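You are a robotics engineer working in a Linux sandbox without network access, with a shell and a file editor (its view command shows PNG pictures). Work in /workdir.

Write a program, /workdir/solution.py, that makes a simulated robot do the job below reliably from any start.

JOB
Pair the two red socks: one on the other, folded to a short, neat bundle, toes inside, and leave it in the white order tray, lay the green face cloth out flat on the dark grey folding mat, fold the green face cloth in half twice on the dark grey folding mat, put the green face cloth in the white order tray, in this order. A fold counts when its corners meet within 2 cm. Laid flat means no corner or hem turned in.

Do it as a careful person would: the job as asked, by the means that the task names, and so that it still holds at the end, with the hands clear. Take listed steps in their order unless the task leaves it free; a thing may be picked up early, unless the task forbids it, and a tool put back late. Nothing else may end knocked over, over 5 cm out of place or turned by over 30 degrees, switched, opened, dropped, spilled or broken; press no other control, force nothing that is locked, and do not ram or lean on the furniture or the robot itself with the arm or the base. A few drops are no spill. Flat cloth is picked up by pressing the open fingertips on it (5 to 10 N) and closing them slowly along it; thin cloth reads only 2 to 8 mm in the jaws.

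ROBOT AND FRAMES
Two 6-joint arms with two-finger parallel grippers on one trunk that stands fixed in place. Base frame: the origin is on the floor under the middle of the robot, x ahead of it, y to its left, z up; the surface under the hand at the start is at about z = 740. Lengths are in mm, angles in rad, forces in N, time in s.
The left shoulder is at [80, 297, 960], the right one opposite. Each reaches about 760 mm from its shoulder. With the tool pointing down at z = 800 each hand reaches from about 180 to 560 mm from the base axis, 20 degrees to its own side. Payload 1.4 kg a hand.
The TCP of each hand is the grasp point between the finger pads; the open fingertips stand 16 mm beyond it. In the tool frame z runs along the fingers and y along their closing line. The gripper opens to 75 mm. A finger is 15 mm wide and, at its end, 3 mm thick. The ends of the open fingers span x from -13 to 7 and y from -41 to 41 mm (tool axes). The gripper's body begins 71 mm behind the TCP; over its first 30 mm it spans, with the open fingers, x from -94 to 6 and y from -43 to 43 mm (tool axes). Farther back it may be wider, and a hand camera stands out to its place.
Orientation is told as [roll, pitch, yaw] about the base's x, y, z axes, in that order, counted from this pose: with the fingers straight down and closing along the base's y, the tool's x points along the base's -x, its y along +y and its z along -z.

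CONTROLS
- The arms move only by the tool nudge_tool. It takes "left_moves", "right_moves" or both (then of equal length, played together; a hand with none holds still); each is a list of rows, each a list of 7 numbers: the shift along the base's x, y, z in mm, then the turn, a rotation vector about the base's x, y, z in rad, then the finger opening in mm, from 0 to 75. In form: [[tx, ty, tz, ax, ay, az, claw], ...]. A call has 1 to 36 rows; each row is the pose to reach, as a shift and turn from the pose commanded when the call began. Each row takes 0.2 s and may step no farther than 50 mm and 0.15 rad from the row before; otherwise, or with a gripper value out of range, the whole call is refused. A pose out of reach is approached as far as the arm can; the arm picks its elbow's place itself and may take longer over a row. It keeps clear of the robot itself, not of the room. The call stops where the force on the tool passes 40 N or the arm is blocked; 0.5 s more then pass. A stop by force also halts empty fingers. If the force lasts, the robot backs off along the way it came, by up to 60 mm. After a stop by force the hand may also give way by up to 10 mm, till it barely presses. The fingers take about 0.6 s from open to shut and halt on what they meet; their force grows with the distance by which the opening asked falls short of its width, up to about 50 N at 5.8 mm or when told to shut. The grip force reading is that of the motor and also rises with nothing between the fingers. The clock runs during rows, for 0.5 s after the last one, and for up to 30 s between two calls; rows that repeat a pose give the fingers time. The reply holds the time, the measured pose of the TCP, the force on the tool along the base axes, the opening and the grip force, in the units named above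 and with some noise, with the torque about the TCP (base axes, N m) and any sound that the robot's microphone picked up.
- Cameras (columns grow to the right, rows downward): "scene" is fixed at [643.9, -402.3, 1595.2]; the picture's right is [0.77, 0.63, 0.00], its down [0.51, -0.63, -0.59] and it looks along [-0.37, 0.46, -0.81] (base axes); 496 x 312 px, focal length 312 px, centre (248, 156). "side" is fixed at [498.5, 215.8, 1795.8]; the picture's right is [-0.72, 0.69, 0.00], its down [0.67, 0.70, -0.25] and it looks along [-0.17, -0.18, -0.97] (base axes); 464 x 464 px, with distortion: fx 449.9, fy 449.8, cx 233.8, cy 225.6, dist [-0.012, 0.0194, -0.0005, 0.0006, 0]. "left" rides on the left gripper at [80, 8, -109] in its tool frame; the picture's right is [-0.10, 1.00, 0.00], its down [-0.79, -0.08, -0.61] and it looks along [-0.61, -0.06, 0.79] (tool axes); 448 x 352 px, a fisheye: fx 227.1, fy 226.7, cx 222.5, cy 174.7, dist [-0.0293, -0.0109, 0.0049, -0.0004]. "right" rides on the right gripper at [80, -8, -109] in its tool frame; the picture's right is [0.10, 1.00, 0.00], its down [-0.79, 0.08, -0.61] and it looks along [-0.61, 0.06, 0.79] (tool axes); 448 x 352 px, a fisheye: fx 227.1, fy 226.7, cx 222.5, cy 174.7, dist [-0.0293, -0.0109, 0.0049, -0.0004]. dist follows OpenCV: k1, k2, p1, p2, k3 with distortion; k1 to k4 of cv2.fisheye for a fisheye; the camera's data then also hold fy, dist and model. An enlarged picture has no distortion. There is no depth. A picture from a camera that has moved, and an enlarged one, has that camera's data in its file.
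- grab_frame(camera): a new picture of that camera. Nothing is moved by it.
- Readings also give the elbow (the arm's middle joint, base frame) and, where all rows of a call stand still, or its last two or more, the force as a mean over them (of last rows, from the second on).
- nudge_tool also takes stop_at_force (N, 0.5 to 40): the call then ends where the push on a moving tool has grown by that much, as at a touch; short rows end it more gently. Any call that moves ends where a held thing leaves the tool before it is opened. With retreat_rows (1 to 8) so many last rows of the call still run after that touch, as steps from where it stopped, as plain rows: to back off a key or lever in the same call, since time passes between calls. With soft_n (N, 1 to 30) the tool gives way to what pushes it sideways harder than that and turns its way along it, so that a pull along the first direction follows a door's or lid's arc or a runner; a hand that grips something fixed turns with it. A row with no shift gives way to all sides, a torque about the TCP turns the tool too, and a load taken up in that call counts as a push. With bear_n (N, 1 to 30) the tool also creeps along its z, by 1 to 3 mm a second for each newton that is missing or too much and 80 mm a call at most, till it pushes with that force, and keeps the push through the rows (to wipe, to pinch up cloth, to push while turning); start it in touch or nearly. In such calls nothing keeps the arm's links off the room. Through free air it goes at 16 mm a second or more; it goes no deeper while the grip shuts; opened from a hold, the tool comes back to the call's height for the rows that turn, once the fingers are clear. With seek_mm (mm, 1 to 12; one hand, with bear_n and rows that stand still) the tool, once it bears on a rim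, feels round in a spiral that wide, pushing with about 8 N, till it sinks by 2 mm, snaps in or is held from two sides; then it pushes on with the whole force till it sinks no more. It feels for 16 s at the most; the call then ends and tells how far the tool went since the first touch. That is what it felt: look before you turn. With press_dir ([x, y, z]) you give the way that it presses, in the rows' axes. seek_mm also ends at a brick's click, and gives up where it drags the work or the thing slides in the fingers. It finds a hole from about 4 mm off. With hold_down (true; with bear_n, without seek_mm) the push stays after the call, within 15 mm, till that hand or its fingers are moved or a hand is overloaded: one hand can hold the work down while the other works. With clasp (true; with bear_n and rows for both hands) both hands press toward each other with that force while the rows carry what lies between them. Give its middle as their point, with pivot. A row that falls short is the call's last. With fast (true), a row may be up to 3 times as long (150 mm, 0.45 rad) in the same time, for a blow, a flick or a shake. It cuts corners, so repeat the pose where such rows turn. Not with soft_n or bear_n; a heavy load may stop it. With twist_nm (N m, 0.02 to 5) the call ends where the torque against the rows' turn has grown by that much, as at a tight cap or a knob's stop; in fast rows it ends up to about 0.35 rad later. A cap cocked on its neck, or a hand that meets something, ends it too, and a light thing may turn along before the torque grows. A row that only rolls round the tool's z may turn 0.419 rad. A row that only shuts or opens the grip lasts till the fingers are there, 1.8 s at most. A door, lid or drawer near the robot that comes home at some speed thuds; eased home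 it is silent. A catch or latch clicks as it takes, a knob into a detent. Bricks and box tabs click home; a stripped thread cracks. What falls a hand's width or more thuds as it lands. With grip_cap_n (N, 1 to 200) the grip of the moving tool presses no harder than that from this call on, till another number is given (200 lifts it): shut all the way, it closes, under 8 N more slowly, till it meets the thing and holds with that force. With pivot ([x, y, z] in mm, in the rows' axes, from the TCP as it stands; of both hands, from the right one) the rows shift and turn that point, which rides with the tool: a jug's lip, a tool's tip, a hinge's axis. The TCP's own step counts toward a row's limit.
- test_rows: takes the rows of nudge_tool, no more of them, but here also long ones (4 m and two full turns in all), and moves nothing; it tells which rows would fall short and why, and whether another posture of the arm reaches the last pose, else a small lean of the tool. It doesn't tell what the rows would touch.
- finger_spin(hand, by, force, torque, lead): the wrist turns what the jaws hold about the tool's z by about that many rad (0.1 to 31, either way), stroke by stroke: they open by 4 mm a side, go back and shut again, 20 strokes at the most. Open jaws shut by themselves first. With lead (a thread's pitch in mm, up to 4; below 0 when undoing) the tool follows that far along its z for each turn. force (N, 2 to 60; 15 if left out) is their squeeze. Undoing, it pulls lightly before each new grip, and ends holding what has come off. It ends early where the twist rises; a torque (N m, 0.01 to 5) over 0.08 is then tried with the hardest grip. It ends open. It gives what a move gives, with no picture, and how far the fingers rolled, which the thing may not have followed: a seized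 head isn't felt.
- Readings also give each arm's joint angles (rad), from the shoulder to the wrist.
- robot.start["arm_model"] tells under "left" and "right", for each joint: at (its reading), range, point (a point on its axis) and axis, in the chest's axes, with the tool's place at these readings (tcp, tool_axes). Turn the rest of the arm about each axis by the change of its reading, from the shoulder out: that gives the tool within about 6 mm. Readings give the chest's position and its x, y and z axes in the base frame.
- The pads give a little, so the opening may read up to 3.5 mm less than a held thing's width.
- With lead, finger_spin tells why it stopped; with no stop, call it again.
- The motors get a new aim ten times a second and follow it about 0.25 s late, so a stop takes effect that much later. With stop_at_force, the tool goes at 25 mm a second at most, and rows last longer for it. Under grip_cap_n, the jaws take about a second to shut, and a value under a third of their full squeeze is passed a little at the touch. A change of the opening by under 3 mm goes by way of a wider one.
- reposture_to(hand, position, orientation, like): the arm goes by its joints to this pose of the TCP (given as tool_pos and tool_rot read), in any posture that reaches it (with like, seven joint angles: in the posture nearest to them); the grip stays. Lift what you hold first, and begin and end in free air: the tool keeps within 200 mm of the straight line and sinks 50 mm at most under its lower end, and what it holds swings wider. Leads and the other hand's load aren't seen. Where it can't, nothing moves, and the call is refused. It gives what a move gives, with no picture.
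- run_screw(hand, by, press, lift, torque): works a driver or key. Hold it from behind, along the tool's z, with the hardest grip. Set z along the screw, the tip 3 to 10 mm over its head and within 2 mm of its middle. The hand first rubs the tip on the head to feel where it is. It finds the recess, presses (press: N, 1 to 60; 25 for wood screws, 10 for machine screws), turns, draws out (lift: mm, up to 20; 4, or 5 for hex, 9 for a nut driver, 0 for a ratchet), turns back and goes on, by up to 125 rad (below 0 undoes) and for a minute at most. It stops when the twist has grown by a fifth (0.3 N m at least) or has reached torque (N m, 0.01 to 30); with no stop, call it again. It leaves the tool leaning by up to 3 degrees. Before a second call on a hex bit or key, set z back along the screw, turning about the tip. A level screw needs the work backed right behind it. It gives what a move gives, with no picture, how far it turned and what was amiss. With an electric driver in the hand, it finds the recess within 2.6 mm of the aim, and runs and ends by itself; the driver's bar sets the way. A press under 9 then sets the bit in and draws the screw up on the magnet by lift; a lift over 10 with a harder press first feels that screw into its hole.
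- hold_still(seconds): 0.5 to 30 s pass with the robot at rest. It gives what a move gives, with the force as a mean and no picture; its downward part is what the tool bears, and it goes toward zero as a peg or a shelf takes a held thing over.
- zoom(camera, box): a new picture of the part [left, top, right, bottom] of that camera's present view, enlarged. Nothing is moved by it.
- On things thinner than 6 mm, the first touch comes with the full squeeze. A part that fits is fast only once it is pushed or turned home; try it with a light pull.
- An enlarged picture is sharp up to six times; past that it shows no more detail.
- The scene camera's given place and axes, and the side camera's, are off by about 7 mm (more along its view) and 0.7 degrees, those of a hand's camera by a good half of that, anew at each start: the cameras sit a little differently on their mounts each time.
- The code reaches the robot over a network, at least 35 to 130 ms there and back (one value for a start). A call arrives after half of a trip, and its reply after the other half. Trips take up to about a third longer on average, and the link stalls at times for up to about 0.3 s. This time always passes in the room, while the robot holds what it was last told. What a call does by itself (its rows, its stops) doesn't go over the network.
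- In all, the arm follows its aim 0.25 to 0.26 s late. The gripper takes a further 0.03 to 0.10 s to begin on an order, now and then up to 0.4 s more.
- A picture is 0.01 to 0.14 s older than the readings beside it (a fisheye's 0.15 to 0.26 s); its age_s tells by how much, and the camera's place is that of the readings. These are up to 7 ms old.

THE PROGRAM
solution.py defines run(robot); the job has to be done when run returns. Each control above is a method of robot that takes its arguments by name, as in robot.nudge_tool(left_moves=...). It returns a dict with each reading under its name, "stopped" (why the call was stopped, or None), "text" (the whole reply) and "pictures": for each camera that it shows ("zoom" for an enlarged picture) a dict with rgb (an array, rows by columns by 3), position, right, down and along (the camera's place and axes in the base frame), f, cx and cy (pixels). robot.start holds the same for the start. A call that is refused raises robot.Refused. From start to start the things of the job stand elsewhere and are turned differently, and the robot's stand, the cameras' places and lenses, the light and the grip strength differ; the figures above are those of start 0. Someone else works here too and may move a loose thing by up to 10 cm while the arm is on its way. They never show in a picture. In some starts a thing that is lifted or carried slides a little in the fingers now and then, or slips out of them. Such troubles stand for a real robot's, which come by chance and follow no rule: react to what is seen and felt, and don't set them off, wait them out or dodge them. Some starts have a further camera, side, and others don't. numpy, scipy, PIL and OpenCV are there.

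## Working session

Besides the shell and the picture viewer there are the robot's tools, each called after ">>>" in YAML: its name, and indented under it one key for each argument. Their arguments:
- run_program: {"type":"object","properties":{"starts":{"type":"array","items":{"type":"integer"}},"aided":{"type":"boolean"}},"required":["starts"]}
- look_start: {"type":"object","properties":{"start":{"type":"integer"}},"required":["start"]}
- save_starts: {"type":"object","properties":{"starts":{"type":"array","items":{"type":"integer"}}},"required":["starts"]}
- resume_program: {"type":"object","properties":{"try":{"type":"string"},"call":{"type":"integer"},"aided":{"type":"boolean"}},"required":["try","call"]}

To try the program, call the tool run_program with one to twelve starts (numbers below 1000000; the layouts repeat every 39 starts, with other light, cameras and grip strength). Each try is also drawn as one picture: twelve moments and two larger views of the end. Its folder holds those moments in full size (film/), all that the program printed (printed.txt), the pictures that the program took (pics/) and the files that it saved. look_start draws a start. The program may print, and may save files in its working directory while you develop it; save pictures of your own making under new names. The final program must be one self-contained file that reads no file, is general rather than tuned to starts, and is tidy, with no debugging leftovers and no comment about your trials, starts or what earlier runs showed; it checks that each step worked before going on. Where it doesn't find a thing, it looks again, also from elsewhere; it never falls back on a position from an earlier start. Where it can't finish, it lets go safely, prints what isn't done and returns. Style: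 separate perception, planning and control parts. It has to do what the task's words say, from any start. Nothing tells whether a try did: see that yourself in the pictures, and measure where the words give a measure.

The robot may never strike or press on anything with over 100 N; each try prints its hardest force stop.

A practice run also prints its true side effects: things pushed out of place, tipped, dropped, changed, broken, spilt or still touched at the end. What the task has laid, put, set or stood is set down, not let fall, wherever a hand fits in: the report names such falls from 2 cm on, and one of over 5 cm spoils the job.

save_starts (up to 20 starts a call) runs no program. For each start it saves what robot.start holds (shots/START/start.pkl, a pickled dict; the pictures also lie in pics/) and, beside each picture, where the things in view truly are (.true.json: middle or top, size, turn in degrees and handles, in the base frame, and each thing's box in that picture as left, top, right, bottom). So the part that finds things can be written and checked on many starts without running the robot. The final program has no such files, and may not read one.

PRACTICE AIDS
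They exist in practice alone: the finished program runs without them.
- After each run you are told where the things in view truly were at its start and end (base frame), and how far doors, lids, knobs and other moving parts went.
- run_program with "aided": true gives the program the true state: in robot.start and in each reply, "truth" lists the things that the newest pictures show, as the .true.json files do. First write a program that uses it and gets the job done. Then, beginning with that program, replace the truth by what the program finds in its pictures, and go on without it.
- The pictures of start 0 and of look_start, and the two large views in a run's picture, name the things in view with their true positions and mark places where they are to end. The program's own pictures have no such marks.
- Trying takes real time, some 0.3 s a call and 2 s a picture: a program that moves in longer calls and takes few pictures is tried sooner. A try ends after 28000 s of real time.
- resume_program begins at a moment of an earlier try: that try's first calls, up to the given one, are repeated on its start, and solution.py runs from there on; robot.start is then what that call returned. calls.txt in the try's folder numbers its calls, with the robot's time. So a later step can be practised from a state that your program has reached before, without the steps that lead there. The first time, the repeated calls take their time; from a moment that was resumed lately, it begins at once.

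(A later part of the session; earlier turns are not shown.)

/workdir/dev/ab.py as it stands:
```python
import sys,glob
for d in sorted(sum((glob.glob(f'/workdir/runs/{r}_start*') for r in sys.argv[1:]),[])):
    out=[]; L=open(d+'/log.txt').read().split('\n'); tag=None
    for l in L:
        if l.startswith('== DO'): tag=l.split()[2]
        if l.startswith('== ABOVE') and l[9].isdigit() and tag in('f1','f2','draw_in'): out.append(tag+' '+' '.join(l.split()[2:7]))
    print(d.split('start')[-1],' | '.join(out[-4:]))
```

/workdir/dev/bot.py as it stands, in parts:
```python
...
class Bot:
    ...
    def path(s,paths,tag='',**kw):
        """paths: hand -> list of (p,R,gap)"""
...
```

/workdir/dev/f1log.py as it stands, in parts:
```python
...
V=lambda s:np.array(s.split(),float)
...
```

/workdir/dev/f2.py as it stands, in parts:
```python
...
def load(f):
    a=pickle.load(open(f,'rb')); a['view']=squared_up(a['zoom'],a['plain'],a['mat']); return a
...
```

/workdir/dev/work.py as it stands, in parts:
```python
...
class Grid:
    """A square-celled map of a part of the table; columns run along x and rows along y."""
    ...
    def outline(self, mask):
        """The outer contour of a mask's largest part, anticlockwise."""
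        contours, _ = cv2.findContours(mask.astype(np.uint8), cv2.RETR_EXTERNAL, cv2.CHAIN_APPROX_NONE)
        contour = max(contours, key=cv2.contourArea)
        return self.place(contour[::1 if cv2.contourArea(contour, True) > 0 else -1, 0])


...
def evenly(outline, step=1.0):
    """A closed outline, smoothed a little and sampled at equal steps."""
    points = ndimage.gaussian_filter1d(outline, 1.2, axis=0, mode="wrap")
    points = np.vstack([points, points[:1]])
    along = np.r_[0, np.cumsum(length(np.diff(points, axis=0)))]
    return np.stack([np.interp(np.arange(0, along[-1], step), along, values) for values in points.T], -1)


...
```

```bash
cd /workdir; cat dev/f1log.py; cat dev/trace_job.py; cat dev/sol_job.py; ls runs 2>/dev/null | tail -20; ls
```

```text
import sys,glob,re
import numpy as np
np.set_printoptions(precision=0,suppress=True,linewidth=200)
V=lambda s:np.array(s.split(),float)
for d in sorted(sum((glob.glob(f'/workdir/runs/{r}_start*') for r in sys.argv[1:]),[])):
    T=open(d+'/log.txt').read()
    for seg in T.split('== DO f1')[1:]:
        seg=seg.split('== DO')[0]
        if 'SETBACK' in seg or '== ABOVE' not in seg: continue
        head=seg.split('\n')[0]; ab=re.search(r'== ABOVE (\d+) (\d+) (\d+) (\d+) t(\d+)',seg).groups(); dr=[V(x) for x in re.findall(r'drift \[([^\]]*)\]',seg)]
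        if len(dr)<4: continue
        pin=re.search(r"200\} L7 \[([^\]]*)\] Fz=(\S+) g=(\S+)/\S+ R7 \[([^\]]*)\] Fz=(\S+) g=(\S+)/",seg); firm=re.search(r"45\} L2 \[([^\]]*)\] Fz=\S+ g=(\S+)/\S+ R2 \[([^\]]*)\] Fz=\S+ g=(\S+)/",seg)
        ci=re.findall(r'close_in l \[[^\]]*\] > \[([^\]]*)\] r \[[^\]]*\] > \[([^\]]*)\]',seg); t=d.split('start')[-1]
        for k,h in enumerate('lr'):
            m=re.search(h+r'\[([^\]]*)\]y(\S+)l(\S+)>\[([^\]]*)\]y(\S+)',head); p=V(m[1]); e=V(re.search(h+r'\[([^\]]*)\]>',head.split('edges')[1])[1]); ang=np.degrees(np.arctan2(*(e-p)[::-1]))
            t+=f" | {h} D{ab[2-2*k]} x{p[0]:.0f} a{ang:.0f} y{m[2]}l{m[3]}>{m[5]} aim{dr[k]} take{dr[2+k]} end{V(firm[1+2*k])[:2]-p-dr[2+k]} F{float(pin[2+3*k]):.0f} g{firm[2+2*k]} ci{V(ci[0][k])[0]:.0f},{V(ci[-1][k])[0]:.0f},{V(ci[-1][k])[2]:.0f}"
        print(t.replace('.]',']').replace('. ',' ').replace('[ ','[').replace('  ',' '))
"""runs the real Job with logging and pictures"""
import os,pickle,time,traceback
import work as W
from work import *
from hook import Spy,saveimg
def D(P): return f'{P.cost:.1f}'+('' if P.first is None else ''.join(f' {h[0]}{P.first[h].p[:2]}y{np.degrees(P.first[h].yaw):.0f}l{np.degrees(P.first[h].lean):.0f}>{P.last[h].p[:2]}y{np.degrees(P.last[h].yaw):.0f}' for h in P.first))
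class Trace:
    def __init__(s,robot,side=True,cached=True,resume=False):
        spy=s.spy=Spy(robot)
        if resume: spy.start=pickle.load(open(f'/workdir/shots/{spy.number if os.path.exists(f"/workdir/shots/{spy.number}") else spy.number%39}/start.pkl','rb'))
        job=s.job=Job(spy); b=s.b=spy.body=job.body; s.k=0; s.cached=cached; s.story=[]; s.last=None; s.views=[]
        if not side: b.fixed=['scene']; b.parks={h:b.space.parking(h,b.plain['scene'].position) for h in HANDS}
        if resume:
            b.use(pickle.load(open(f'/workdir/dev/cal_{spy.number}.pkl','rb'))[0]); b.wait(0.5)
            for a in b.arms.values(): a.command=a.read; a.gap=a.opening if a.opening>20 else 0
        find=job.eyes.find
        def traced_find(colour,name,z):
            if time.time()-spy.t0>s.limit: raise Unfinished('time')
            S=find(colour,name,z); s.flush(); s.k+=1; t=''
            if colour is red_mask:
                for x in S:
                    r=Rect.around(x.outline); t+=f'[a{x.area/1000:.1f} {r.long:.0f}x{r.wide:.0f}'
                    try: t+=f' s{read_sock(x).size:.0f}]'
                    except Exception as e: t+=' ERR]'
            else:
                q=four_corners(S[0].outline); t=' '.join(f'{v:.0f}' for v in length(q-np.roll(q,-1,0)))+f' t{cKDTree(S[0].outline).query(q)[0].max():.0f} d{(S[0].shade()<-.08).sum()} m{job.mat.margin(q).min():.0f} y{np.degrees(wrap(heading(q[1]-q[0]),np.pi/2)):.0f}'
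            spy.log(f'== LOOK {s.k} call {spy.n}',t,'at',S[0].centre,'tray',job.space.tray.centre)
            g=S[0].grid; lo,hi=g.low,g.xy[-1,-1]
            v=b.close_up('side',box_points(lo,hi,15)) if 'side' in b.plain else b.close_up('scene',box_points(lo,hi,15))
            g2=Grid(lo,hi,max(hi-lo)/400); s.last=[g2,np.ascontiguousarray(g2.warp(v,z)[...,::-1]),t,'end']
            if colour is green_mask or True: pickle.dump([(x.grid.low,x.top,np.packbits(x.mask),x.z) for x in S],open(f'look{s.k:02d}.pkl','wb'))
            return S
        job.eyes.find=traced_find
        fa=job.eyes.from_above
        def traced_fa(sight):
            cu=b.close_up; pic=b.picture; got={}
            b.close_up=lambda *a:got.setdefault('zoom',cu(*a)); b.picture=lambda *a:got.setdefault('plain',pic(*a))
            try: x=fa(sight)
            finally: del b.close_up,b.picture
            if sight.colour is green_mask:
                q=four_corners(x.outline); t=' '.join(f'{v:.0f}' for v in length(q-np.roll(q,-1,0)))+f' t{cKDTree(x.outline).query(q)[0].max():.0f} d{(x.shade()<-.08).sum()}'
            else:
                r=Rect.around(x.outline); t=f'a{x.area/1000:.1f} {r.long:.0f}x{r.wide:.0f}'
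            spy.log('== ABOVE',t,'at',x.centre,'off',x.centre-sight.centre)
            pickle.dump(dict(zoom=got['zoom'],plain=got['plain'],mat=job.mat,tray=job.space.tray,folds=job.folds,sock_folds=job.sock_folds,cuffward=job.cuffward,z=x.z,top=x.top,low=x.grid.low,mask=np.packbits(x.mask),story=list(s.story)),open(f'above{s.k:02d}.pkl','wb'))
            g=x.grid; k=400/max(x.top.shape); g2=Grid(g.low,g.xy[-1,-1],1/k); im=cv2.resize(np.ascontiguousarray(x.top[...,::-1]),None,fx=k,fy=k,interpolation=cv2.INTER_CUBIC)
            s.last=[g2,im,t,'end']
            if sight.colour is green_mask and job.folds==2 and x.area<0.4*278**2 and s.inspects: s.inspect(x)
            return x
        job.eyes.from_above=traced_fa
        le=job.handling._leave_edges; park=b.park
        def traced_le(plan,targets,*a):
            def p2(hands=HANDS):
                if s.releases:
                    for h in hands: b.raw_picture(h)
                    spy.log('released',spy.n)
                park(hands)
            b.park=p2
            try: le(plan,targets,*a)
            finally: del b.park
        job.handling._leave_edges=traced_le; s.releases=False
        for name in('fold','drag','spread','stack','stow','lay_out','draw_in'): s.wrap(name)
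        drift0=W.drift
        def traced_drift(view,sight,point,*a,**k):
            r=drift0(view,sight,point,*a,**k); spy.log('drift',r[0],f'{r[1]:.3f}'); return r
        W.drift=traced_drift
        ts=job.eyes.tray_shift
        def traced_ts():
            d=ts(); spy.log('tray_shift',d)
            if s.snaps and job.folds is None:
                p=b.arms['left'].tip.p; v=b.close_up('scene',np.array([p+[x,y,z] for x in(-90,90) for y in(-90,90) for z in(-140,10)])); saveimg(f's{s.k:02d}x_hang',v.rgb)
            return d
        job.eyes.tray_shift=traced_ts; s.snaps=True; s.limit=5400
        ci=b.close_in
        def traced_ci(targets,*a,**k):
            before={h:b.arms[h].tip.p-t for h,t in targets.items()}; ci(targets,*a,**k)
            spy.log('close_in',*[f'{h[0]} {before[h]} > {b.arms[h].tip.p-t}' for h,t in targets.items()])
        b.close_in=traced_ci
        let=b.let_go
        def traced_let():
            import sys; e=sys.exc_info()[1]; spy.log('SETBACK',e); s.story.append('!'+str(e)[:14].replace('the fabric is ','')+str(e)[14:24]); let()
        b.let_go=traced_let
    inspects=True
    def inspect(s,x):
        job,b=s.job,s.b; tray=job.space.tray
        if tray.margin(x.centre)<0: return
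        q=four_corners(x.outline); way=unit(-tray.axes[1]-0.8*tray.axes[0]); c=q[(q@way).argmax()]; look=c-15*way; side=left_of(way)
        R=tool_axes(heading(-way),0.15); lens=at_height(look+100*way,915); tip=lens-R@CAMERA+R@TIP
        with suppress(Setback): b.move({'left':[Way(tip+70*UP,R,75),Way(tip)]},rest=3)
        box=np.array([[*(look+u*side+v*way),z] for u in(-90,90) for v in(-70,25) for z in(742,760)])
        v=b.close_up('left',box,b.picture('left')); b.park(['left'])
        u,w=np.meshgrid(np.arange(-90,90,1/2.5),np.arange(-70,25,1/2.5)); pts=at_height(look+u[...,None]*side+w[...,None]*way,750); uv=v.pixels(pts).astype(np.float32)
        im=cv2.remap(v.rgb,uv[...,0],uv[...,1],cv2.INTER_CUBIC); im[-6:,::25]=255; saveimg(f'i{s.k:02d}_tray',im); saveimg(f'xz',im)
    def wrap(s,name):
        f=getattr(s.job.handling,name)
        def g(sight,plan,*a):
            tag=name if name!='fold' else {W.TOE_FOLD.height:'toe',W.CUFF_FOLD.height:'cuff',W.FIRST_FOLD.height:'f1',W.SECOND_FOLD.height:'f2'}.get(plan.style.height,'fold')
            s.spy.log('== DO',tag,D(plan),'edges',*[f'{h[0]}{plan.edges[h].p}>{plan.goals[h].p}' for h in plan.edges]); s.story.append(tag)
            if s.last:
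                gr,im=s.last[:2]; s.last[3]=tag; I=lambda p:tuple(int(v) for v in gr.cells(p).round())
                for h in plan.first: cv2.circle(im,I(plan.first[h].p),4,(0,255,255),-1); cv2.circle(im,I(plan.last[h].p),4,(255,255,0),1)
            if tag in('f1','f2'): s.spy.log('place',s.job.survey[1].centre,s.job.survey[2],'lead',s.job.lead*[1,1,57],'tilts',[e.tilt for e in plan.edges.values()])
            return f(sight,plan,*a)
        setattr(s.job.handling,name,g)
    def flush(s):
        if s.last:
            g,im,t,tag=s.last; cv2.putText(im,t,(3,im.shape[0]-6),0,.55,(255,255,255),1); cv2.imwrite(f's{s.k:02d}_{tag}.png',im); s.last=None
    def prepare(s):
        f=f'/workdir/dev/cal_{s.spy.number}.pkl'
        if s.cached and os.path.exists(f): s.b.use(pickle.load(open(f,'rb'))[0]); s.b.park()
        else:
            s.job.prepare(); pickle.dump((s.b.calibration,None),open(f,'wb'))
    def step(s,step,moves):
        try: s.job.keep_at(step,moves); s.story.append('OK'); ok=True
        except Unfinished as e: s.story.append(f'FAIL({e})'); ok=False
        except Exception: s.spy.log(traceback.format_exc()); s.story.append('CRASH'); ok=False
        s.flush(); return ok
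    def end(s):
        s.spy.save(); t=f'{s.spy.clock:.0f}s '+' '.join(s.story); s.spy.log('STORY',t); print(t)
import sys; sys.path.insert(0,'/workdir/dev')
from trace_job import *
def run(robot):
    n=Spy(robot).number
    T=Trace(robot,side=n%4!=2,cached=False); T.limit=3300; job=T.job
    try: job.do(); T.story.append('OK')
    except Unfinished as e: T.story.append(f'FAIL({e}) {job.undone()}')
    except Exception: T.spy.log(traceback.format_exc()); T.story.append('CRASH')
    pickle.dump((T.b.calibration,None),open(f'/workdir/dev/cal_{n}.pkl','wb')); T.flush(); T.end()
045_start1011
046_start1011
047_start1011
048_start1011
049_start1011
050_start1011
051_start1011
052_start1011
053_start1095
053_start1096
053_start1098
053_start1101
053_start1107
053_start1112
053_start1116
053_start1120
053_start1121
053_start1124
053_start1129
053_start1130
dev
pics
runs
shots
solution.py
src
start0
```

```bash
cd /workdir; grep -n -A45 "== DO f1" runs/053_start1096/log.txt | cut -c1-260 | head -70
```

```text
163:== DO f1 1.3 l[523.4 181.3]y-90l12>[298.2 165.9]y-90 r[525.4 -66.9]y85l28>[298.  -69.5]y95 edges l[547.4 181.3]>[269.2 170.9] r[549.4 -66.8]>[272.  -73.6]
164-place [406.2  57.2] 1.5289807389367305 lead [-1.2 10.7  2.6] tilts [1, 1]
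165-#188 [317|1484] nudge  L11 [509.2 189.5 819.5] Fz=0.1 g=32.7/0 R11 [530.3 -77.2 825.7] Fz=1.8 g=33.6/0
166-drift [ 2. -2.] 0.004
167-drift [-1.  1.] 0.003
168-#191 [318|1489] nudge  L3 [543.  179.8 769.5] Fz=0.6 g=32.7/0 R3 [537.9 -73.1 770.3] Fz=0.1 g=33.6/0
169-#192 [319|1490] nudge  L2 [545.7 179.  756.3] Fz=2.7 g=32.7/0 R2 [541.  -68.4 748.3] Fz=-0.5 g=33.6/0
170-close_in l [ 1.1  0.5 24.6] > [ 3.8 -0.3 11.4] r [-3.  -5.8 23.9] > [ 0.2 -1.1  1.9]
171-#193 [320|1493] nudge  L2 [539.1 180.5 741.3] Fz=5.8 g=32.6/0 R2 [542.9 -67.5 741.9] Fz=6.6 g=33.5/0
172-#194 [322|1500] nudge {'grip_cap_n': 200} L7 [528.8 179.1 741.7] Fz=7.6 g=2.7/51 R7 [536.4 -59.9 742.7] Fz=7.0 g=4.9/8
173-#195 [323|1503] nudge {'grip_cap_n': 45} L2 [529.  179.3 743.6] Fz=2.2 g=2.7/51 R2 [533.8 -54.4 747.7] Fz=1.3 g=2.3/42
174-#196 [324|1507] nudge  L3 [520.1 181.  759.8] Fz=-2.6 g=2.7/51 R3 [529.8 -52.8 776.2] Fz=-1.1 g=2.2/42
175-#197 [328|1520] nudge  L15 [300.1 164.4 766.8] Fz=3.5 g=2.7/52 R15 [293.6 -59.5 768.6] Fz=3.0 g=2.2/42
176-#198 [329|1522] nudge  L1 [300.4 165.7 755.9] Fz=3.6 g=2.7/51 R1 [295.2 -57.6 757.2] Fz=3.2 g=2.2/42
177-close_in l [-1.  -1.8 10.8] > [-0.7 -0.5 -0.1] r [-1.4  0.5 12.6] > [0.2 2.4 1.2]
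178-#199 [330|1528] nudge  L5 [292.3 172.5 806. ] Fz=-2.4 g=29.9/0 R5 [285.2 -63.  803.2] Fz=-1.4 g=30.3/0
179-#200 [335|1532] nudge  L18 [260.1 496.6 939.3] Fz=-2.9 g=40.2/0 R18 [ 259.  -497.4  939.1] Fz=-2.8 g=40.3/0
180-== LOOK 10 call 203 134 282 141 277 t13 d1270 m1 y-1 at [341.4  59.2] tray [650. 324.]
181-#205 [340|1544] nudge  L14 [375.8  68.8 896.6] Fz=2.3 g=40.2/0
182-#208 [344|1550] nudge  L14 [259.9 497.1 939.1] Fz=-3.0 g=40.2/0
183-== ABOVE 137 293 147 280 t12 d683 at [346.2  58.9] off [ 4.8 -0.3]
184-#209 [347|1553] nudge  R15 [352.7 -62.8 826.9] Fz=1.5 g=40.3/0
185-drift [2. 8.] 0.019
186-== DO f2 0.7 r[341.  178.8]y20l36>[352.1 -52.8]y-15 edges r[340.1 200.8]>[350.9 -82.7]
187-place [406.2  57.2] 1.5289807389367305 lead [-1.2 10.7  2.6] tilts [1.0]
188-#211 [350|1558] nudge  R12 [329.1 193.5 826.6] Fz=1.4 g=34.4/0
189-drift [4. 3.] 0.012
190-#213 [352|1560] nudge  R3 [332.1 197.5 773.7] Fz=1.0 g=34.4/0
191-#214 [353|1563] nudge  R2 [339.9 198.4 750.8] Fz=1.5 g=34.4/0
192-close_in r [-7.  -0.2 26. ] > [0.8 0.7 3.1]
193-#215 [354|1568] nudge  R2 [339.9 199.  747.1] Fz=8.2 g=34.3/0
194-#216 [356|1576] nudge {'grip_cap_n': 200} R7 [351.1 189.9 748. ] Fz=9.2 g=5.7/9
195-#217 [357|1580] nudge {'grip_cap_n': 45} R2 [353.9 189.1 750.5] Fz=1.2 g=3.8/47
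196-#218 [358|1584] nudge  R3 [354.6 184.2 776.4] Fz=-1.5 g=3.8/46
197-#219 [362|1599] nudge  R15 [363.5 -56.  774.9] Fz=3.2 g=3.8/46
198-#220 [362|1602] nudge  R1 [359.7 -56.8 762.8] Fz=3.8 g=3.8/46
199-close_in r [ 3.   0.  12.9] > [-0.8 -0.8  0.8]
200-#221 [364|1608] nudge  R5 [363.3 -75.3 807.4] Fz=-1.0 g=30.1/0
201-#222 [367|1612] nudge  R13 [ 260.8 -497.9  940.2] Fz=-2.6 g=40.3/0
202-== LOOK 11 call 225 140 136 144 151 t8 d2173 m-8 y6 at [344.1 -12.3] tray [650. 324.]
203-#227 [373|1623] nudge  R15 [353.6 -62.4 920.5] Fz=-2.0 g=40.3/0
204-#230 [376|1629] nudge  R14 [ 257.2 -495.3  939.8] Fz=-2.1 g=40.3/0
205-== ABOVE 153 140 138 157 t8 d1693 at [347.6 -10.6] off [3.5 1.6]
206-== DO draw_in 0.3 l[322.9  21.3]y0l4>[567.4 365.6]y-5 edges l[323.2  64.3]>[571.3 408.4]
207-#231 [380|1632] nudge  L15 [325.   46.8 822.3] Fz=1.7 g=53.0/0
208-drift [  2. -10.] 0.006
```

```bash
cd /workdir; python3 dev/ab.py 053; cat dev/corner.py
```

```text
1095 
1096 f1 137 293 147 280 t12 | f2 153 140 138 157 t8 | draw_in 150 142 139 151 t5
1098 f1 138 289 139 278 t4 | f2 145 138 143 152 t12 | draw_in 150 142 142 148 t13
1101 f1 138 287 142 285 t8 | f2 137 141 141 151 t7 | draw_in 152 140 138 149 t11
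1107 f1 137 294 148 290 t14 | f2 155 143 141 158 t10
1112 f1 140 293 145 282 t4 | f2 149 142 144 153 t9 | draw_in 162 146 141 150 t12
1116 f1 280 278 275 278 t3 | f1 140 287 142 284 t3 | f2 141 149 146 154 t6 | draw_in 147 143 145 153 t8
1120 f1 142 294 142 285 t5 | f2 141 290 139 277 t6 | f2 136 144 150 159 t4 | draw_in 144 135 149 153 t6
1121 f1 136 290 147 292 t9 | f2 140 145 139 156 t7 | draw_in 152 145 137 150 t16
1124 f1 143 294 140 288 t8 | f2 142 144 144 154 t12 | draw_in 152 144 143 153 t12
1129 f1 139 294 139 278 t2 | f2 142 142 144 154 t9 | draw_in 147 143 140 148 t11
1130 f1 140 292 143 290 t3 | f2 147 144 147 156 t7 | draw_in 150 145 144 150 t13
"""corner.py RUN...: near corners after f1 (taken side, staying side), the free corner after f2 and in the tray; 3 px/mm, spine down"""
import sys; sys.path.insert(0,'/workdir/dev')
from work import *
import pickle,glob,os
R=[]; K=2.6; h=22
def crop(a,p,u,v,tag):
    U,V=np.meshgrid(np.arange(-h,h,1/K),np.arange(-h,h,1/K)); xy=(p+U[...,None]*u+V[...,None]*v-a['low']).astype(np.float32)
    im=cv2.remap(a['top'],xy[...,0],xy[...,1],cv2.INTER_CUBIC)[...,::-1].astype(np.float32); m=np.median(im[green_mask(im[...,::-1])],0)[1] if green_mask(im[...,::-1]).any() else 128
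    im=np.clip(150*(im/m)**1.5,0,255).astype(np.uint8); im[::int(10*K),:4]=255; im[-4:,::int(10*K)]=255; im[:,-1]=0; im[-1]=0; im=np.ascontiguousarray(im); cv2.putText(im,tag,(5,10),0,.35,(0,255,255),1); return im
def quad(a):
    m=np.unpackbits(a['mask'])[:a['top'][...,0].size].reshape(a['top'].shape[:2])>0; g=Grid(a['low'],a['low']+np.array(m.shape[::-1])-.5,1.); return four_corners(evenly(g.outline(m)))
for d in sorted(sum((glob.glob(f'/workdir/runs/{r}_start*') for r in sys.argv[1:]),[])):
    f2=sorted(glob.glob(d+'/s*_f2.png'))
    if not f2: continue
    k=int(os.path.basename(f2[-1])[1:3])
    if not os.path.exists(d+f'/above{k+1:02d}.pkl'): continue
    a,b=(pickle.load(open(d+f'/above{j:02d}.pkl','rb')) for j in(k,k+1)); qa,qb=quad(a),quad(b); s=1 if qb.mean(0)[1]<qa.mean(0)[1] else -1
    X,Y=np.array([1.,0]),np.array([0,1.]); ta,st=(3,0) if s>0 else (0,3); n=d.split('start')[-1]
    row=[crop(a,qa[ta]+8*X-8*s*Y,X,-s*Y,n+' taken'),crop(a,qa[st]+8*X+8*s*Y,X,s*Y,'stays'),crop(b,qb[st]+8*X+12*s*Y,X,s*Y,'f2 '+'LR'[s<0])]
    if os.path.exists(d+f'/above{k+2:02d}.pkl') and os.environ.get('TRAY'):
        c=pickle.load(open(d+f'/above{k+2:02d}.pkl','rb')); row.append(crop(c,quad(c)[0]+8*X+12*Y,X,Y,'tray'))
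    elif os.environ.get('TRAY'): row.append(row[0]*0)
    R.append(np.pad(np.hstack(row),((0,3),(0,10),(0,0))))
per=3 if os.environ.get('TRAY') else 4
while len(R)%per: R.append(R[0]*0)
cv2.imwrite('/workdir/dev/m1.png',np.vstack([np.hstack(R[i:i+per]) for i in range(0,len(R),per)]))
```

```bash
cd /workdir; python3 - <<'E'
s=open('dev/f1log.py').read()
s=s.replace("for seg in T.split('== DO f1')[1:]:\n","P=T.split('== DO f1')\n    for pre,seg in zip(P,P[1:]):\n")
s=s.replace("dr=[V(x) for x in re.findall(r'drift \\[([^\\]]*)\\]',seg)]","dr=[V(x) for x in re.findall(r'drift \\[([^\\]]*)\\]',pre)[-2:]+re.findall(r'drift \\[([^\\]]*)\\]',seg)[:2]]")
open('dev/f1log.py','w').write(s)
E
python3 dev/f1log.py 053 044; TRAY=1 python3 dev/corner.py 053
```

```text
1000 | l D140 x524 a-0 y-90l12>-90 aim[4 -1] take[2 -1] end[7 0] F9 g2.6 ci1,-1,1 | r D141 x524 a-12 y75l36>100 aim[-1 6] take[-3 3] end[7 11] F10 g2.2 ci0,-0,-0
1002 | l D145 x524 a-1 y-90l12>-90 aim[3 -3] take[-1 -1] end[9 -1] F9 g2.6 ci1,-1,0 | r D142 x518 a-1 y85l32>90 aim[0 3] take[-2 1] end[6 10] F8 g2.4 ci0,-2,1
1003 | l D141 x560 a10 y-70l32>-110 aim[5 -6] take[-1 0] end[7 -5] F9 g1.9 ci2,-1,0 | r D141 x556 a-13 y70l32>105 aim[2 2] take[1 1] end[5 4] F9 g2.0 ci0,-2,-0Traceback (most recent call last):
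  File "/workdir/dev/f1log.py", line 17, in <module>
    t+=f" | {h} D{ab[2-2*k]} x{p[0]:.0f} a{ang:.0f} y{m[2]}l{m[3]}>{m[5]} aim{dr[k]} take{dr[2+k]} end{V(firm[1+2*k])[:2]-p-dr[2+k]} F{float(pin[2+3*k]):.0f} g{firm[2+2*k]} ci{V(ci[0][k])[0]:.0f},{V(ci[-1][k])[0]:.0f},{V(ci[-1][k])[2]:.0f}"
                                                                                                         ~~~~^^^^^^^
TypeError: 'NoneType' object is not subscriptable
```

```bash
cd /workdir; sed -i "s/if len(dr)<4: continue/if len(dr)<4 or not re.search(r'45. L2 .*R2 ',seg): continue/" dev/f1log.py; python3 dev/f1log.py 053 044
```

```text
1000 | l D140 x524 a-0 y-90l12>-90 aim[4 -1] take[2 -1] end[7 0] F9 g2.6 ci1,-1,1 | r D141 x524 a-12 y75l36>100 aim[-1 6] take[-3 3] end[7 11] F10 g2.2 ci0,-0,-0
1002 | l D145 x524 a-1 y-90l12>-90 aim[3 -3] take[-1 -1] end[9 -1] F9 g2.6 ci1,-1,0 | r D142 x518 a-1 y85l32>90 aim[0 3] take[-2 1] end[6 10] F8 g2.4 ci0,-2,1
1003 | l D141 x560 a10 y-70l32>-110 aim[5 -6] take[-1 0] end[7 -5] F9 g1.9 ci2,-1,0 | r D141 x556 a-13 y70l32>105 aim[2 2] take[1 1] end[5 4] F9 g2.0 ci0,-2,-0
1011 | l D141 x554 a20 y-60l28>-120 aim[5 -5] take[0 1] end[4 -3] F10 g2.1 ci-2,-1,-2 | r D139 x556 a-11 y-100l-8>-80 aim[4 2] take[0 2] end[6 4] F8 g2.5 ci4,2,-1
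1014 | l D144 x494 a1 y-95l4>-80 aim[4 -5] take[0 -2] end[8 2] F10 g2.9 ci1,-2,0 | r D140 x500 a1 y90l36>85 aim[2 3] take[-1 4] end[4 10] F8 g2.8 ci2,-0,0
1015 | l D142 x562 a20 y-65l32>-115 aim[2 -7] take[-3 -4] end[8 -8] F10 g2.0 ci-0,-2,-1 | r D137 x558 a-12 y75l28>105 aim[3 1] take[-1 -1] end[8 3] F9 g2.6 ci1,-2,-1
1018 | l D139 x509 a4 y-95l0>-80 aim[3 -5] take[0 -2] end[5 1] F9 g3.0 ci-0,-3,0 | r D148 x519 a3 y90l32>95 aim[0 4] take[-3 -1] end[8 8] F9 g2.3 ci1,-1,1
1038 | l D144 x506 a2 y-90l20>-85 aim[2 -8] take[1 -6] end[6 -8] F8 g2.3 ci4,0,0 | r D143 x518 a2 y95l12>90 aim[2 1] take[-1 0] end[6 2] F9 g2.7 ci-2,1,2
241 | l D141 x512 a5 y-85l4>-85 aim[3 -1] take[0 -2] end[7 2] F11 g2.6 ci-1,-2,1 | r D142 x523 a-6 y80l32>110 aim[1 7] take[-3 4] end[6 9] F9 g2.6 ci-2,-0,-1
1096 | l D147 x523 a0 y-90l12>-90 aim[5 -5] take[2 -2] end[4 0] F8 g2.7 ci4,-1,-0 | r D137 x525 a0 y85l28>95 aim[2 4] take[-1 1] end[9 12] F7 g2.3 ci0,0,1
1098 | l D139 x528 a-2 y-90l16>-95 aim[3 -5] take[1 -3] end[6 -3] F6 g2.4 ci6,3,0 | r D138 x524 a-14 y75l32>100 aim[1 5] take[-1 0] end[4 7] F7 g2.3 ci-0,-0,-0
1101 | l D142 x559 a11 y-70l24>-110 aim[0 -4] take[1 -1] end[8 -0] F7 g2.2 ci1,-2,-2 | r D138 x556 a-21 y65l36>115 aim[0 3] take[0 0] end[7 6] F8 g2.3 ci-0,-1,-1
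1107 | l D148 x518 a2 y-90l8>-85 aim[5 -5] take[0 -3] end[8 -1] F7 g2.7 ci0,1,2 | r D137 x533 a-9 y80l32>105 aim[1 5] take[-2 3] end[8 8] F8 g2.1 ci4,-1,-1
1112 | l D145 x518 a1 y-80l28>-95 aim[0 -4] take[-1 -4] end[ 8 -12] F8 g2.3 ci-1,2,-1 | r D140 x516 a1 y95l8>85 aim[2 1] take[1 0] end[9 0] F8 g2.6 ci-1,1,-1
1116 | l D146 x504 a-2 y-95l20>-85 aim[4 -8] take[2 -3] end[7 -4] F9 g2.4 ci-1,-2,-0 | r D142 x500 a-2 y90l8>85 aim[1 1] take[-2 0] end[8 3] F8 g2.6 ci0,-1,1
1116 | l D142 x519 a0 y-90l28>-90 aim[5 -8] take[3 -3] end[ 9 -11] F7 g1.9 ci8,0,-2 | r D140 x522 a-0 y90l16>90 aim[2 0] take[-1 -1] end[8 2] F8 g2.6 ci-0,2,1
1120 | l D140 x565 a18 y-65l32>-120 aim[2 -6] take[0 0] end[6 -5] F6 g2.6 ci6,-1,0 | r D140 x557 a-14 y70l32>105 aim[2 3] take[0 0] end[8 6] F7 g1.8 ci2,-1,-1
1120 | l D142 x568 a22 y-60l28>-115 aim[2 -6] take[-2 0] end[10 -4] F6 g2.6 ci10,2,2 | r D142 x573 a-18 y65l36>115 aim[1 5] take[-1 2] end[7 9] F8 g2.2 ci1,-2,-2
1121 | l D147 x538 a28 y-55l32>-125 aim[2 -5] take[2 1] end[7 -4] F7 g2.4 ci2,-2,-2 | r D136 x539 a-12 y80l20>100 aim[2 3] take[-1 0] end[10 2] F7 g2.0 ci0,-2,0
1124 | l D140 x512 a0 y-95l4>-85 aim[3 -4] take[0 -1] end[7 0] F9 g2.4 ci-1,-1,1 | r D143 x518 a0 y80l32>95 aim[3 4] take[0 2] end[3 8] F8 g2.1 ci4,-0,1
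1129 | l D139 x566 a21 y-60l32>-115 aim[2 -3] take[1 0] end[5 -4] F9 g2.5 ci-0,-2,-2 | r D139 x569 a-11 y70l32>110 aim[0 3] take[0 -2] end[7 3] F7 g2.4 ci1,-1,0
1130 | l D143 x513 a1 y-90l4>-85 aim[5 -3] take[1 -2] end[9 -0] F9 g2.2 ci0,-0,1 | r D140 x515 a1 y85l36>95 aim[2 5] take[-4 4] end[6 10] F8 g2.6 ci3,0,1
```

View /workdir/dev/m1.png

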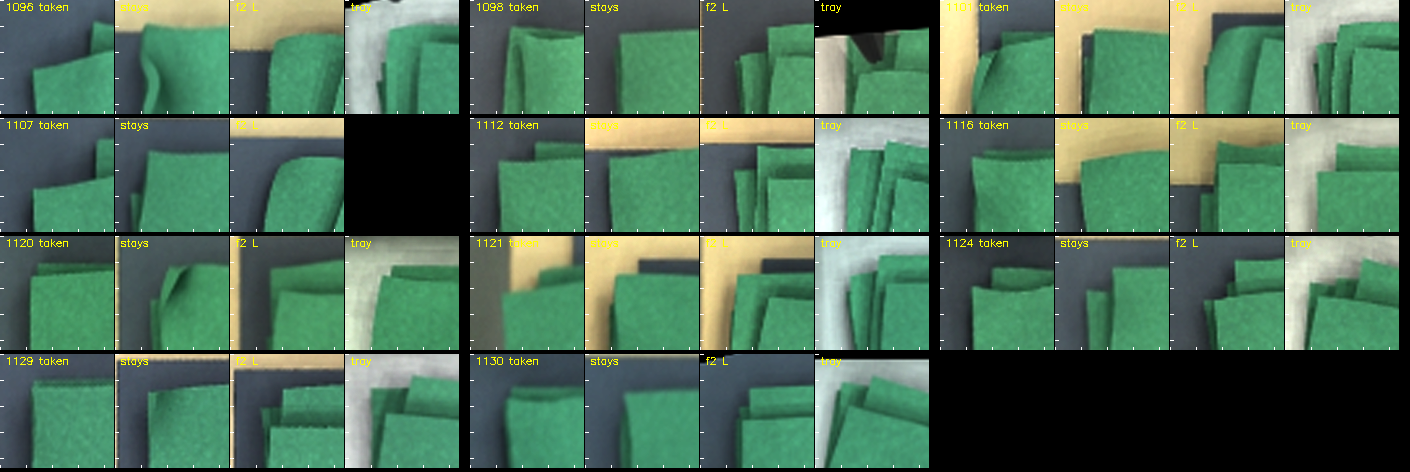

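```bash
cd /workdir; cat > dev/ov.py <<'E'
"""ov.py RUN starts tag: picture after a fold with the outline from before"""
import sys; sys.path.insert(0,'/workdir/dev')
from work import *
import pickle,glob,os
def outl(a):
    m=np.unpackbits(a['mask'])[:a['top'][...,0].size].reshape(a['top'].shape[:2])>0; g=Grid(a['low'],a['low']+np.array(m.shape[::-1])-.5,1.); return evenly(g.outline(m))
R=[]; K=float(os.environ.get('K',1.6)); tag=sys.argv[3]
for n in sys.argv[2].split(','):
    d=f'/workdir/runs/{sys.argv[1]}_start{n}'; k=int(os.path.basename(sorted(glob.glob(d+f'/s*_{tag}.png'))[-1])[1:3])
    a,b=(pickle.load(open(d+f'/above{j:02d}.pkl','rb')) for j in(k,k+1)); o=outl(a)
    im=cv2.resize(np.ascontiguousarray(b['top'][...,::-1]),None,fx=K,fy=K,interpolation=cv2.INTER_CUBIC)
    for p in o[::4]: cv2.circle(im,tuple(((p-b['low']+.5)*K).astype(int).tolist()),1,(0,0,255),-1)
    cv2.putText(im,n,(5,14),0,.5,(0,255,255),1); R.append(im)
H=max(i.shape[0] for i in R); cv2.imwrite('/workdir/dev/m1.png',np.hstack([np.pad(i,((0,H-i.shape[0]),(0,4),(0,0))) for i in R]))
E
python3 dev/ov.py 053 1096,1107,1112,1121 f1
```

```text
(no output)
```

View /workdir/dev/m1.png

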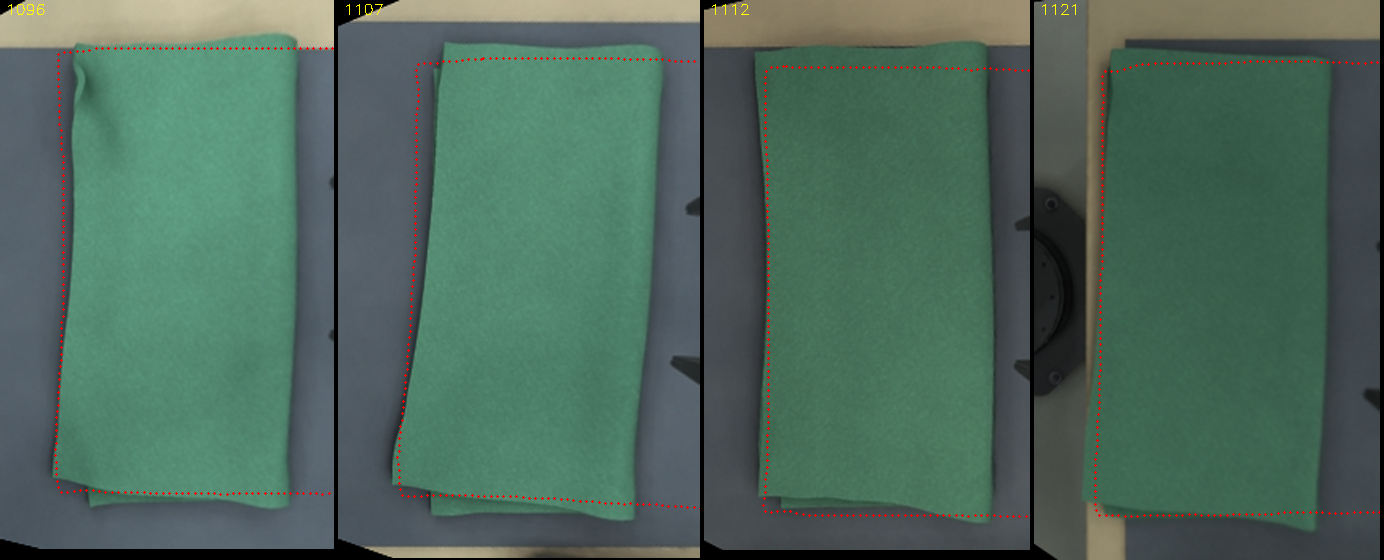

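```bash
cd /workdir; cat dev/sol_stow.py; cat dev/variants; cat dev/hook.py; sed -n 150,163p runs/053_start1096/log.txt | cut -c1-200; sed -n 176,190p runs/053_start1096/calls.txt | cut -c1-150; ls shots | tr '\n' ' '
```

```text
import sys; sys.path.insert(0,'/workdir/dev')
from trace_job import *
def variant():
    L=open('/workdir/dev/variants').read().strip().split('\n'); open('/workdir/dev/variants','w').write('\n'.join(L[1:]+L[:1])); return L[0]
def run(robot):
    v=variant(); print(v); v=eval(f'dict({v})'); path,inset,hang,snaps=v.pop('path'),v.pop('inset',28),v.pop('hang',0),v.pop('snaps',1); off=v.pop('off',0); style=W.PACKET._replace(**v)
    T=Trace(robot,resume=True); job,b,Hd=T.job,T.b,T.job.handling; tray=job.eyes.tray(); job.folds=2; job.spine=np.array([0,1.])
    sight=job.eyes.find(green_mask,'cloth',MAT_Z+7)[0]; sight=job.eyes.from_above(sight); edge=side_facing(four_corners(sight.outline),job.spine)
    edge=edge._replace(p=edge.p+off*left_of(edge.out))
    goal=Edge(tray.centre+[-66-off,tray.wide/2-inset]@tray.axes,tray.axes[1])
    plan=plan_one_hand(job.space,style,edge,goal,wrap(heading(goal.out)-heading(edge.out))); print(D(plan))
    first,last=plan.first['left'],plan.last['left']; n=[0]
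    def snap():
        n[0]+=1; p=b.arms['left'].tip.p
        c=b.close_up('scene',np.array([[p[0]+x,p[1]+y,z] for x in(-95,95) for y in(-130,50) for z in(742,p[2]+10)])); saveimg(f'x{n[0]}',c.rgb)
    def at(a,z): return at_height(last.p[:2]-a*goal.out,MAT_Z+z)
    Hd._take_edges(sight,plan); print('gap',b.arms['left'].opening)
    if hang: b.move({'left':[Way(at_height(first.p,900))]},speed=130)
    ways=[Way(at(a,z),less_tilted(last,t)) for a,z,t in path]
    if snaps:
        for way in ways:
            b.move({'left':[way]},speed=110,rest=1); print(b.arms['left'].tip.p-way.p,end=''); snap()
    else: b.move({'left':ways},speed=110,rest=1)
    Hd._leave_edges(plan,{'left':last.p})
    x=job.eyes.from_above(job.eyes.find(green_mask,'cloth',MAT_Z+7)[0]); print('local',(x.centre-tray.centre)@tray.axes.T,'tray moved',job.eyes.tray().centre-tray.centre); T.flush(); T.end()
snaps=0,off=22,depth=34,path=[(216,95,.6),(142,100,.6),(88,85,.7),(40,58,.9),(0,26,1)]
snaps=0,off=40,depth=34,path=[(216,95,.6),(142,100,.6),(88,85,.7),(40,58,.9),(0,26,1)]
snaps=0,off=22,depth=46,margin=10,path=[(204,85,.6),(130,88,.6),(80,75,.7),(36,54,.9),(0,26,1)]"""development harness: logs every call, keeps the truth"""
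import sys,os,pickle,time,json
import numpy as np, cv2
np.set_printoptions(precision=1,suppress=True,linewidth=200)
class Spy:
    def __init__(s,robot):
        s.r=robot; s.start=robot.start; s.Refused=robot.Refused; s.n=0; s.truth=robot.start.get('truth'); s.f=open('log.txt','w'); s.rec=[]; s.t0=time.time(); s.clock=0; s.body=None; s.quiet=False
        s.number=int(os.getcwd().split('start')[-1].split('_')[0])
    def log(s,*a): print(*a,file=s.f,flush=True)
    def __getattr__(s,name):
        def call(**kw):
            r=getattr(s.r,name)(**kw); s.n+=1
            if r.get('truth'): s.truth=r['truth']
            s.clock=r.get('clock',s.clock)
            if name in('nudge_tool','hold_still'):
                s.rec.append((s.n,name,kw,{k:v for k,v in r.items() if k not in('pictures','truth','text')}))
                t=f"#{s.n} [{s.clock:.0f}|{time.time()-s.t0:.0f}] {name[:5]} {({k:v for k,v in kw.items() if 'moves' not in k and k!='press_dir'}) or ''}"
                for h in('left','right'):
                    if h+'_moves' in kw:
                        p=r[h+'_tool_pos']
                        if s.body:
                            s.body.arms[h].update(r); p=s.body.arms[h].tip.p
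                        t+=f" {h[0].upper()}{len(kw[h+'_moves'])} {np.array(p)} Fz={r[h+'_contact_force'][2]} g={r[h+'_finger_gap']}/{r[h+'_gripper_force']:.0f}"
                if r['stopped']: t+=' STOP '+r['stopped'][:90]
                for k in r:
                    if 'reach' in k or 'sound' in k or 'clear' in k: t+=f' !{k[:24]}: {str(r[k])[-90:]}'
                s.log(t)
            return r
        return call
    def things(s,name): return [t for t in (s.truth or []) if t['name']==name]
    def save(s): pickle.dump(s.rec,open('rec.pkl','wb'))
def saveimg(name,rgb): cv2.imwrite(name+'.png',np.ascontiguousarray(rgb[...,::-1]))
def begin(robot,fresh=False):
    import work as W
    spy=Spy(robot); b=W.Body(spy); spy.body=b
    f=f'/workdir/dev/cal_{spy.number}.pkl'
    if fresh or not os.path.exists(f):
        shots=W.calibrate(b); pickle.dump((b.calibration,shots),open(f,'wb'))
    else: b.use(pickle.load(open(f,'rb'))[0])
    return spy,b
def resume(robot):
    import work as W
    spy=Spy(robot); st=pickle.load(open(f'/workdir/shots/{spy.number}/start.pkl','rb'))
    spy.start=st; b=W.Body(spy); spy.body=b; b.use(pickle.load(open(f'/workdir/dev/cal_{spy.number}.pkl','rb'))[0])
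    b.wait(0.5)
    for a in b.arms.values(): a.command=a.read; a.gap=a.opening if a.opening>20 else 0
    return spy,b
def snap(b,name,centre,rad=150,h=60,cams=('scene','side')):
    import work as W
    c=np.array(centre[:2],float); ims=[]
    for cam in cams:
        if cam in W.HANDS: ims.append(b.raw_picture(cam).rgb)
        elif cam in b.plain: ims.append(b.close_up(cam,W.box_points(c-rad,c+rad,h)).rgb)
    b.robot.k=getattr(b.robot,'__dict__').get('k',0)+1
    for cam,im in zip(cams,ims): saveimg(f's{b.robot.k:02d}_{name}_{cam}',im)
#172 [292|1444] nudge  L1 [282.1 185.2 757.2] Fz=-3.2 g=3.2/50 R1 [294.1 -64.3 757.9] Fz=-2.5 g=2.4/51
#173 [293|1446] nudge  L1 [282.3 186.6 756.3] Fz=-2.4 g=3.2/50 R1 [293.6 -65.  756.6] Fz=-3.2 g=2.4/51
#174 [294|1448] nudge  L1 [282.1 187.8 755.6] Fz=-2.9 g=3.2/50 R1 [292.4 -64.7 756.1] Fz=-2.8 g=2.4/50
close_in l [ 2.8 -7.   3.3] > [ 2.  -2.4  0.6] r [1.3 6.8 3.1] > [0.1 4.4 1.1]
#175 [295|1452] nudge  L5 [271.2 209.4 802.2] Fz=-2.7 g=29.8/0 R5 [278.6 -91.7 804.7] Fz=-0.8 g=30.5/0
#176 [299|1456] nudge  L17 [259.5 497.6 939.2] Fz=-2.3 g=39.6/0 R17 [ 258.8 -497.5  939.5] Fz=-2.2 g=40.4/0
== LOOK 9 call 179 275 278 276 274 t4 d10 m2 y-0 at [408.7  56.8] tray [650. 324.]
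#181 [305|1468] nudge  L17 [ 351.5  140.3 1049.6] Fz=-2.2 g=39.6/0
#184 [309|1473] nudge  L16 [261.5 496.9 944.8] Fz=2.5 g=39.6/0
== ABOVE 277 280 278 276 t3 d0 at [409.6  57. ] off [0.9 0.2]
#185 [314|1478] nudge  L18 [291.  170.4 817.3] Fz=2.3 g=39.6/0 R18 [294.4 -72.8 818.3] Fz=1.7 g=40.4/0
drift [ 5. -5.] 0.006
drift [2. 4.] 0.003
== DO f1 1.3 l[523.4 181.3]y-90l12>[298.2 165.9]y-90 r[525.4 -66.9]y85l28>[298.  -69.5]y95 edges l[547.4 181.3]>[269.2 170.9] r[549.4 -66.8]>[272.  -73.6]
176 299.4 s nudge_tool
177 299.5 s grab_frame
178 301.2 s grab_frame
179 301.3 s zoom
180 301.4 s zoom
181 305.4 s nudge_tool
182 305.4 s grab_frame
183 305.5 s zoom
184 309.3 s nudge_tool
185 313.9 s nudge_tool
186 313.9 s grab_frame
187 314.0 s grab_frame
188 316.8 s nudge_tool
189 316.9 s grab_frame
190 317.0 s grab_frame
0 1 10 1000 1001 1002 1003 1004 1005 1006 1007 1008 1009 1010 1011 1012 1013 1014 1015 1016 1017 1018 1019 1020 1021 1022 1023 1024 1025 1026 1027 1028 1029 1030 1031 1032 1033 1034 1035 1036 1037 1038 1039 11 12 13 14 15 16 17 173 18 19 2 20 21 22 23 24 241 25 254 26 266 27 28 29 3 30 31 32 33 34 35 36 37 38 4 5 6 7 8 9 
```

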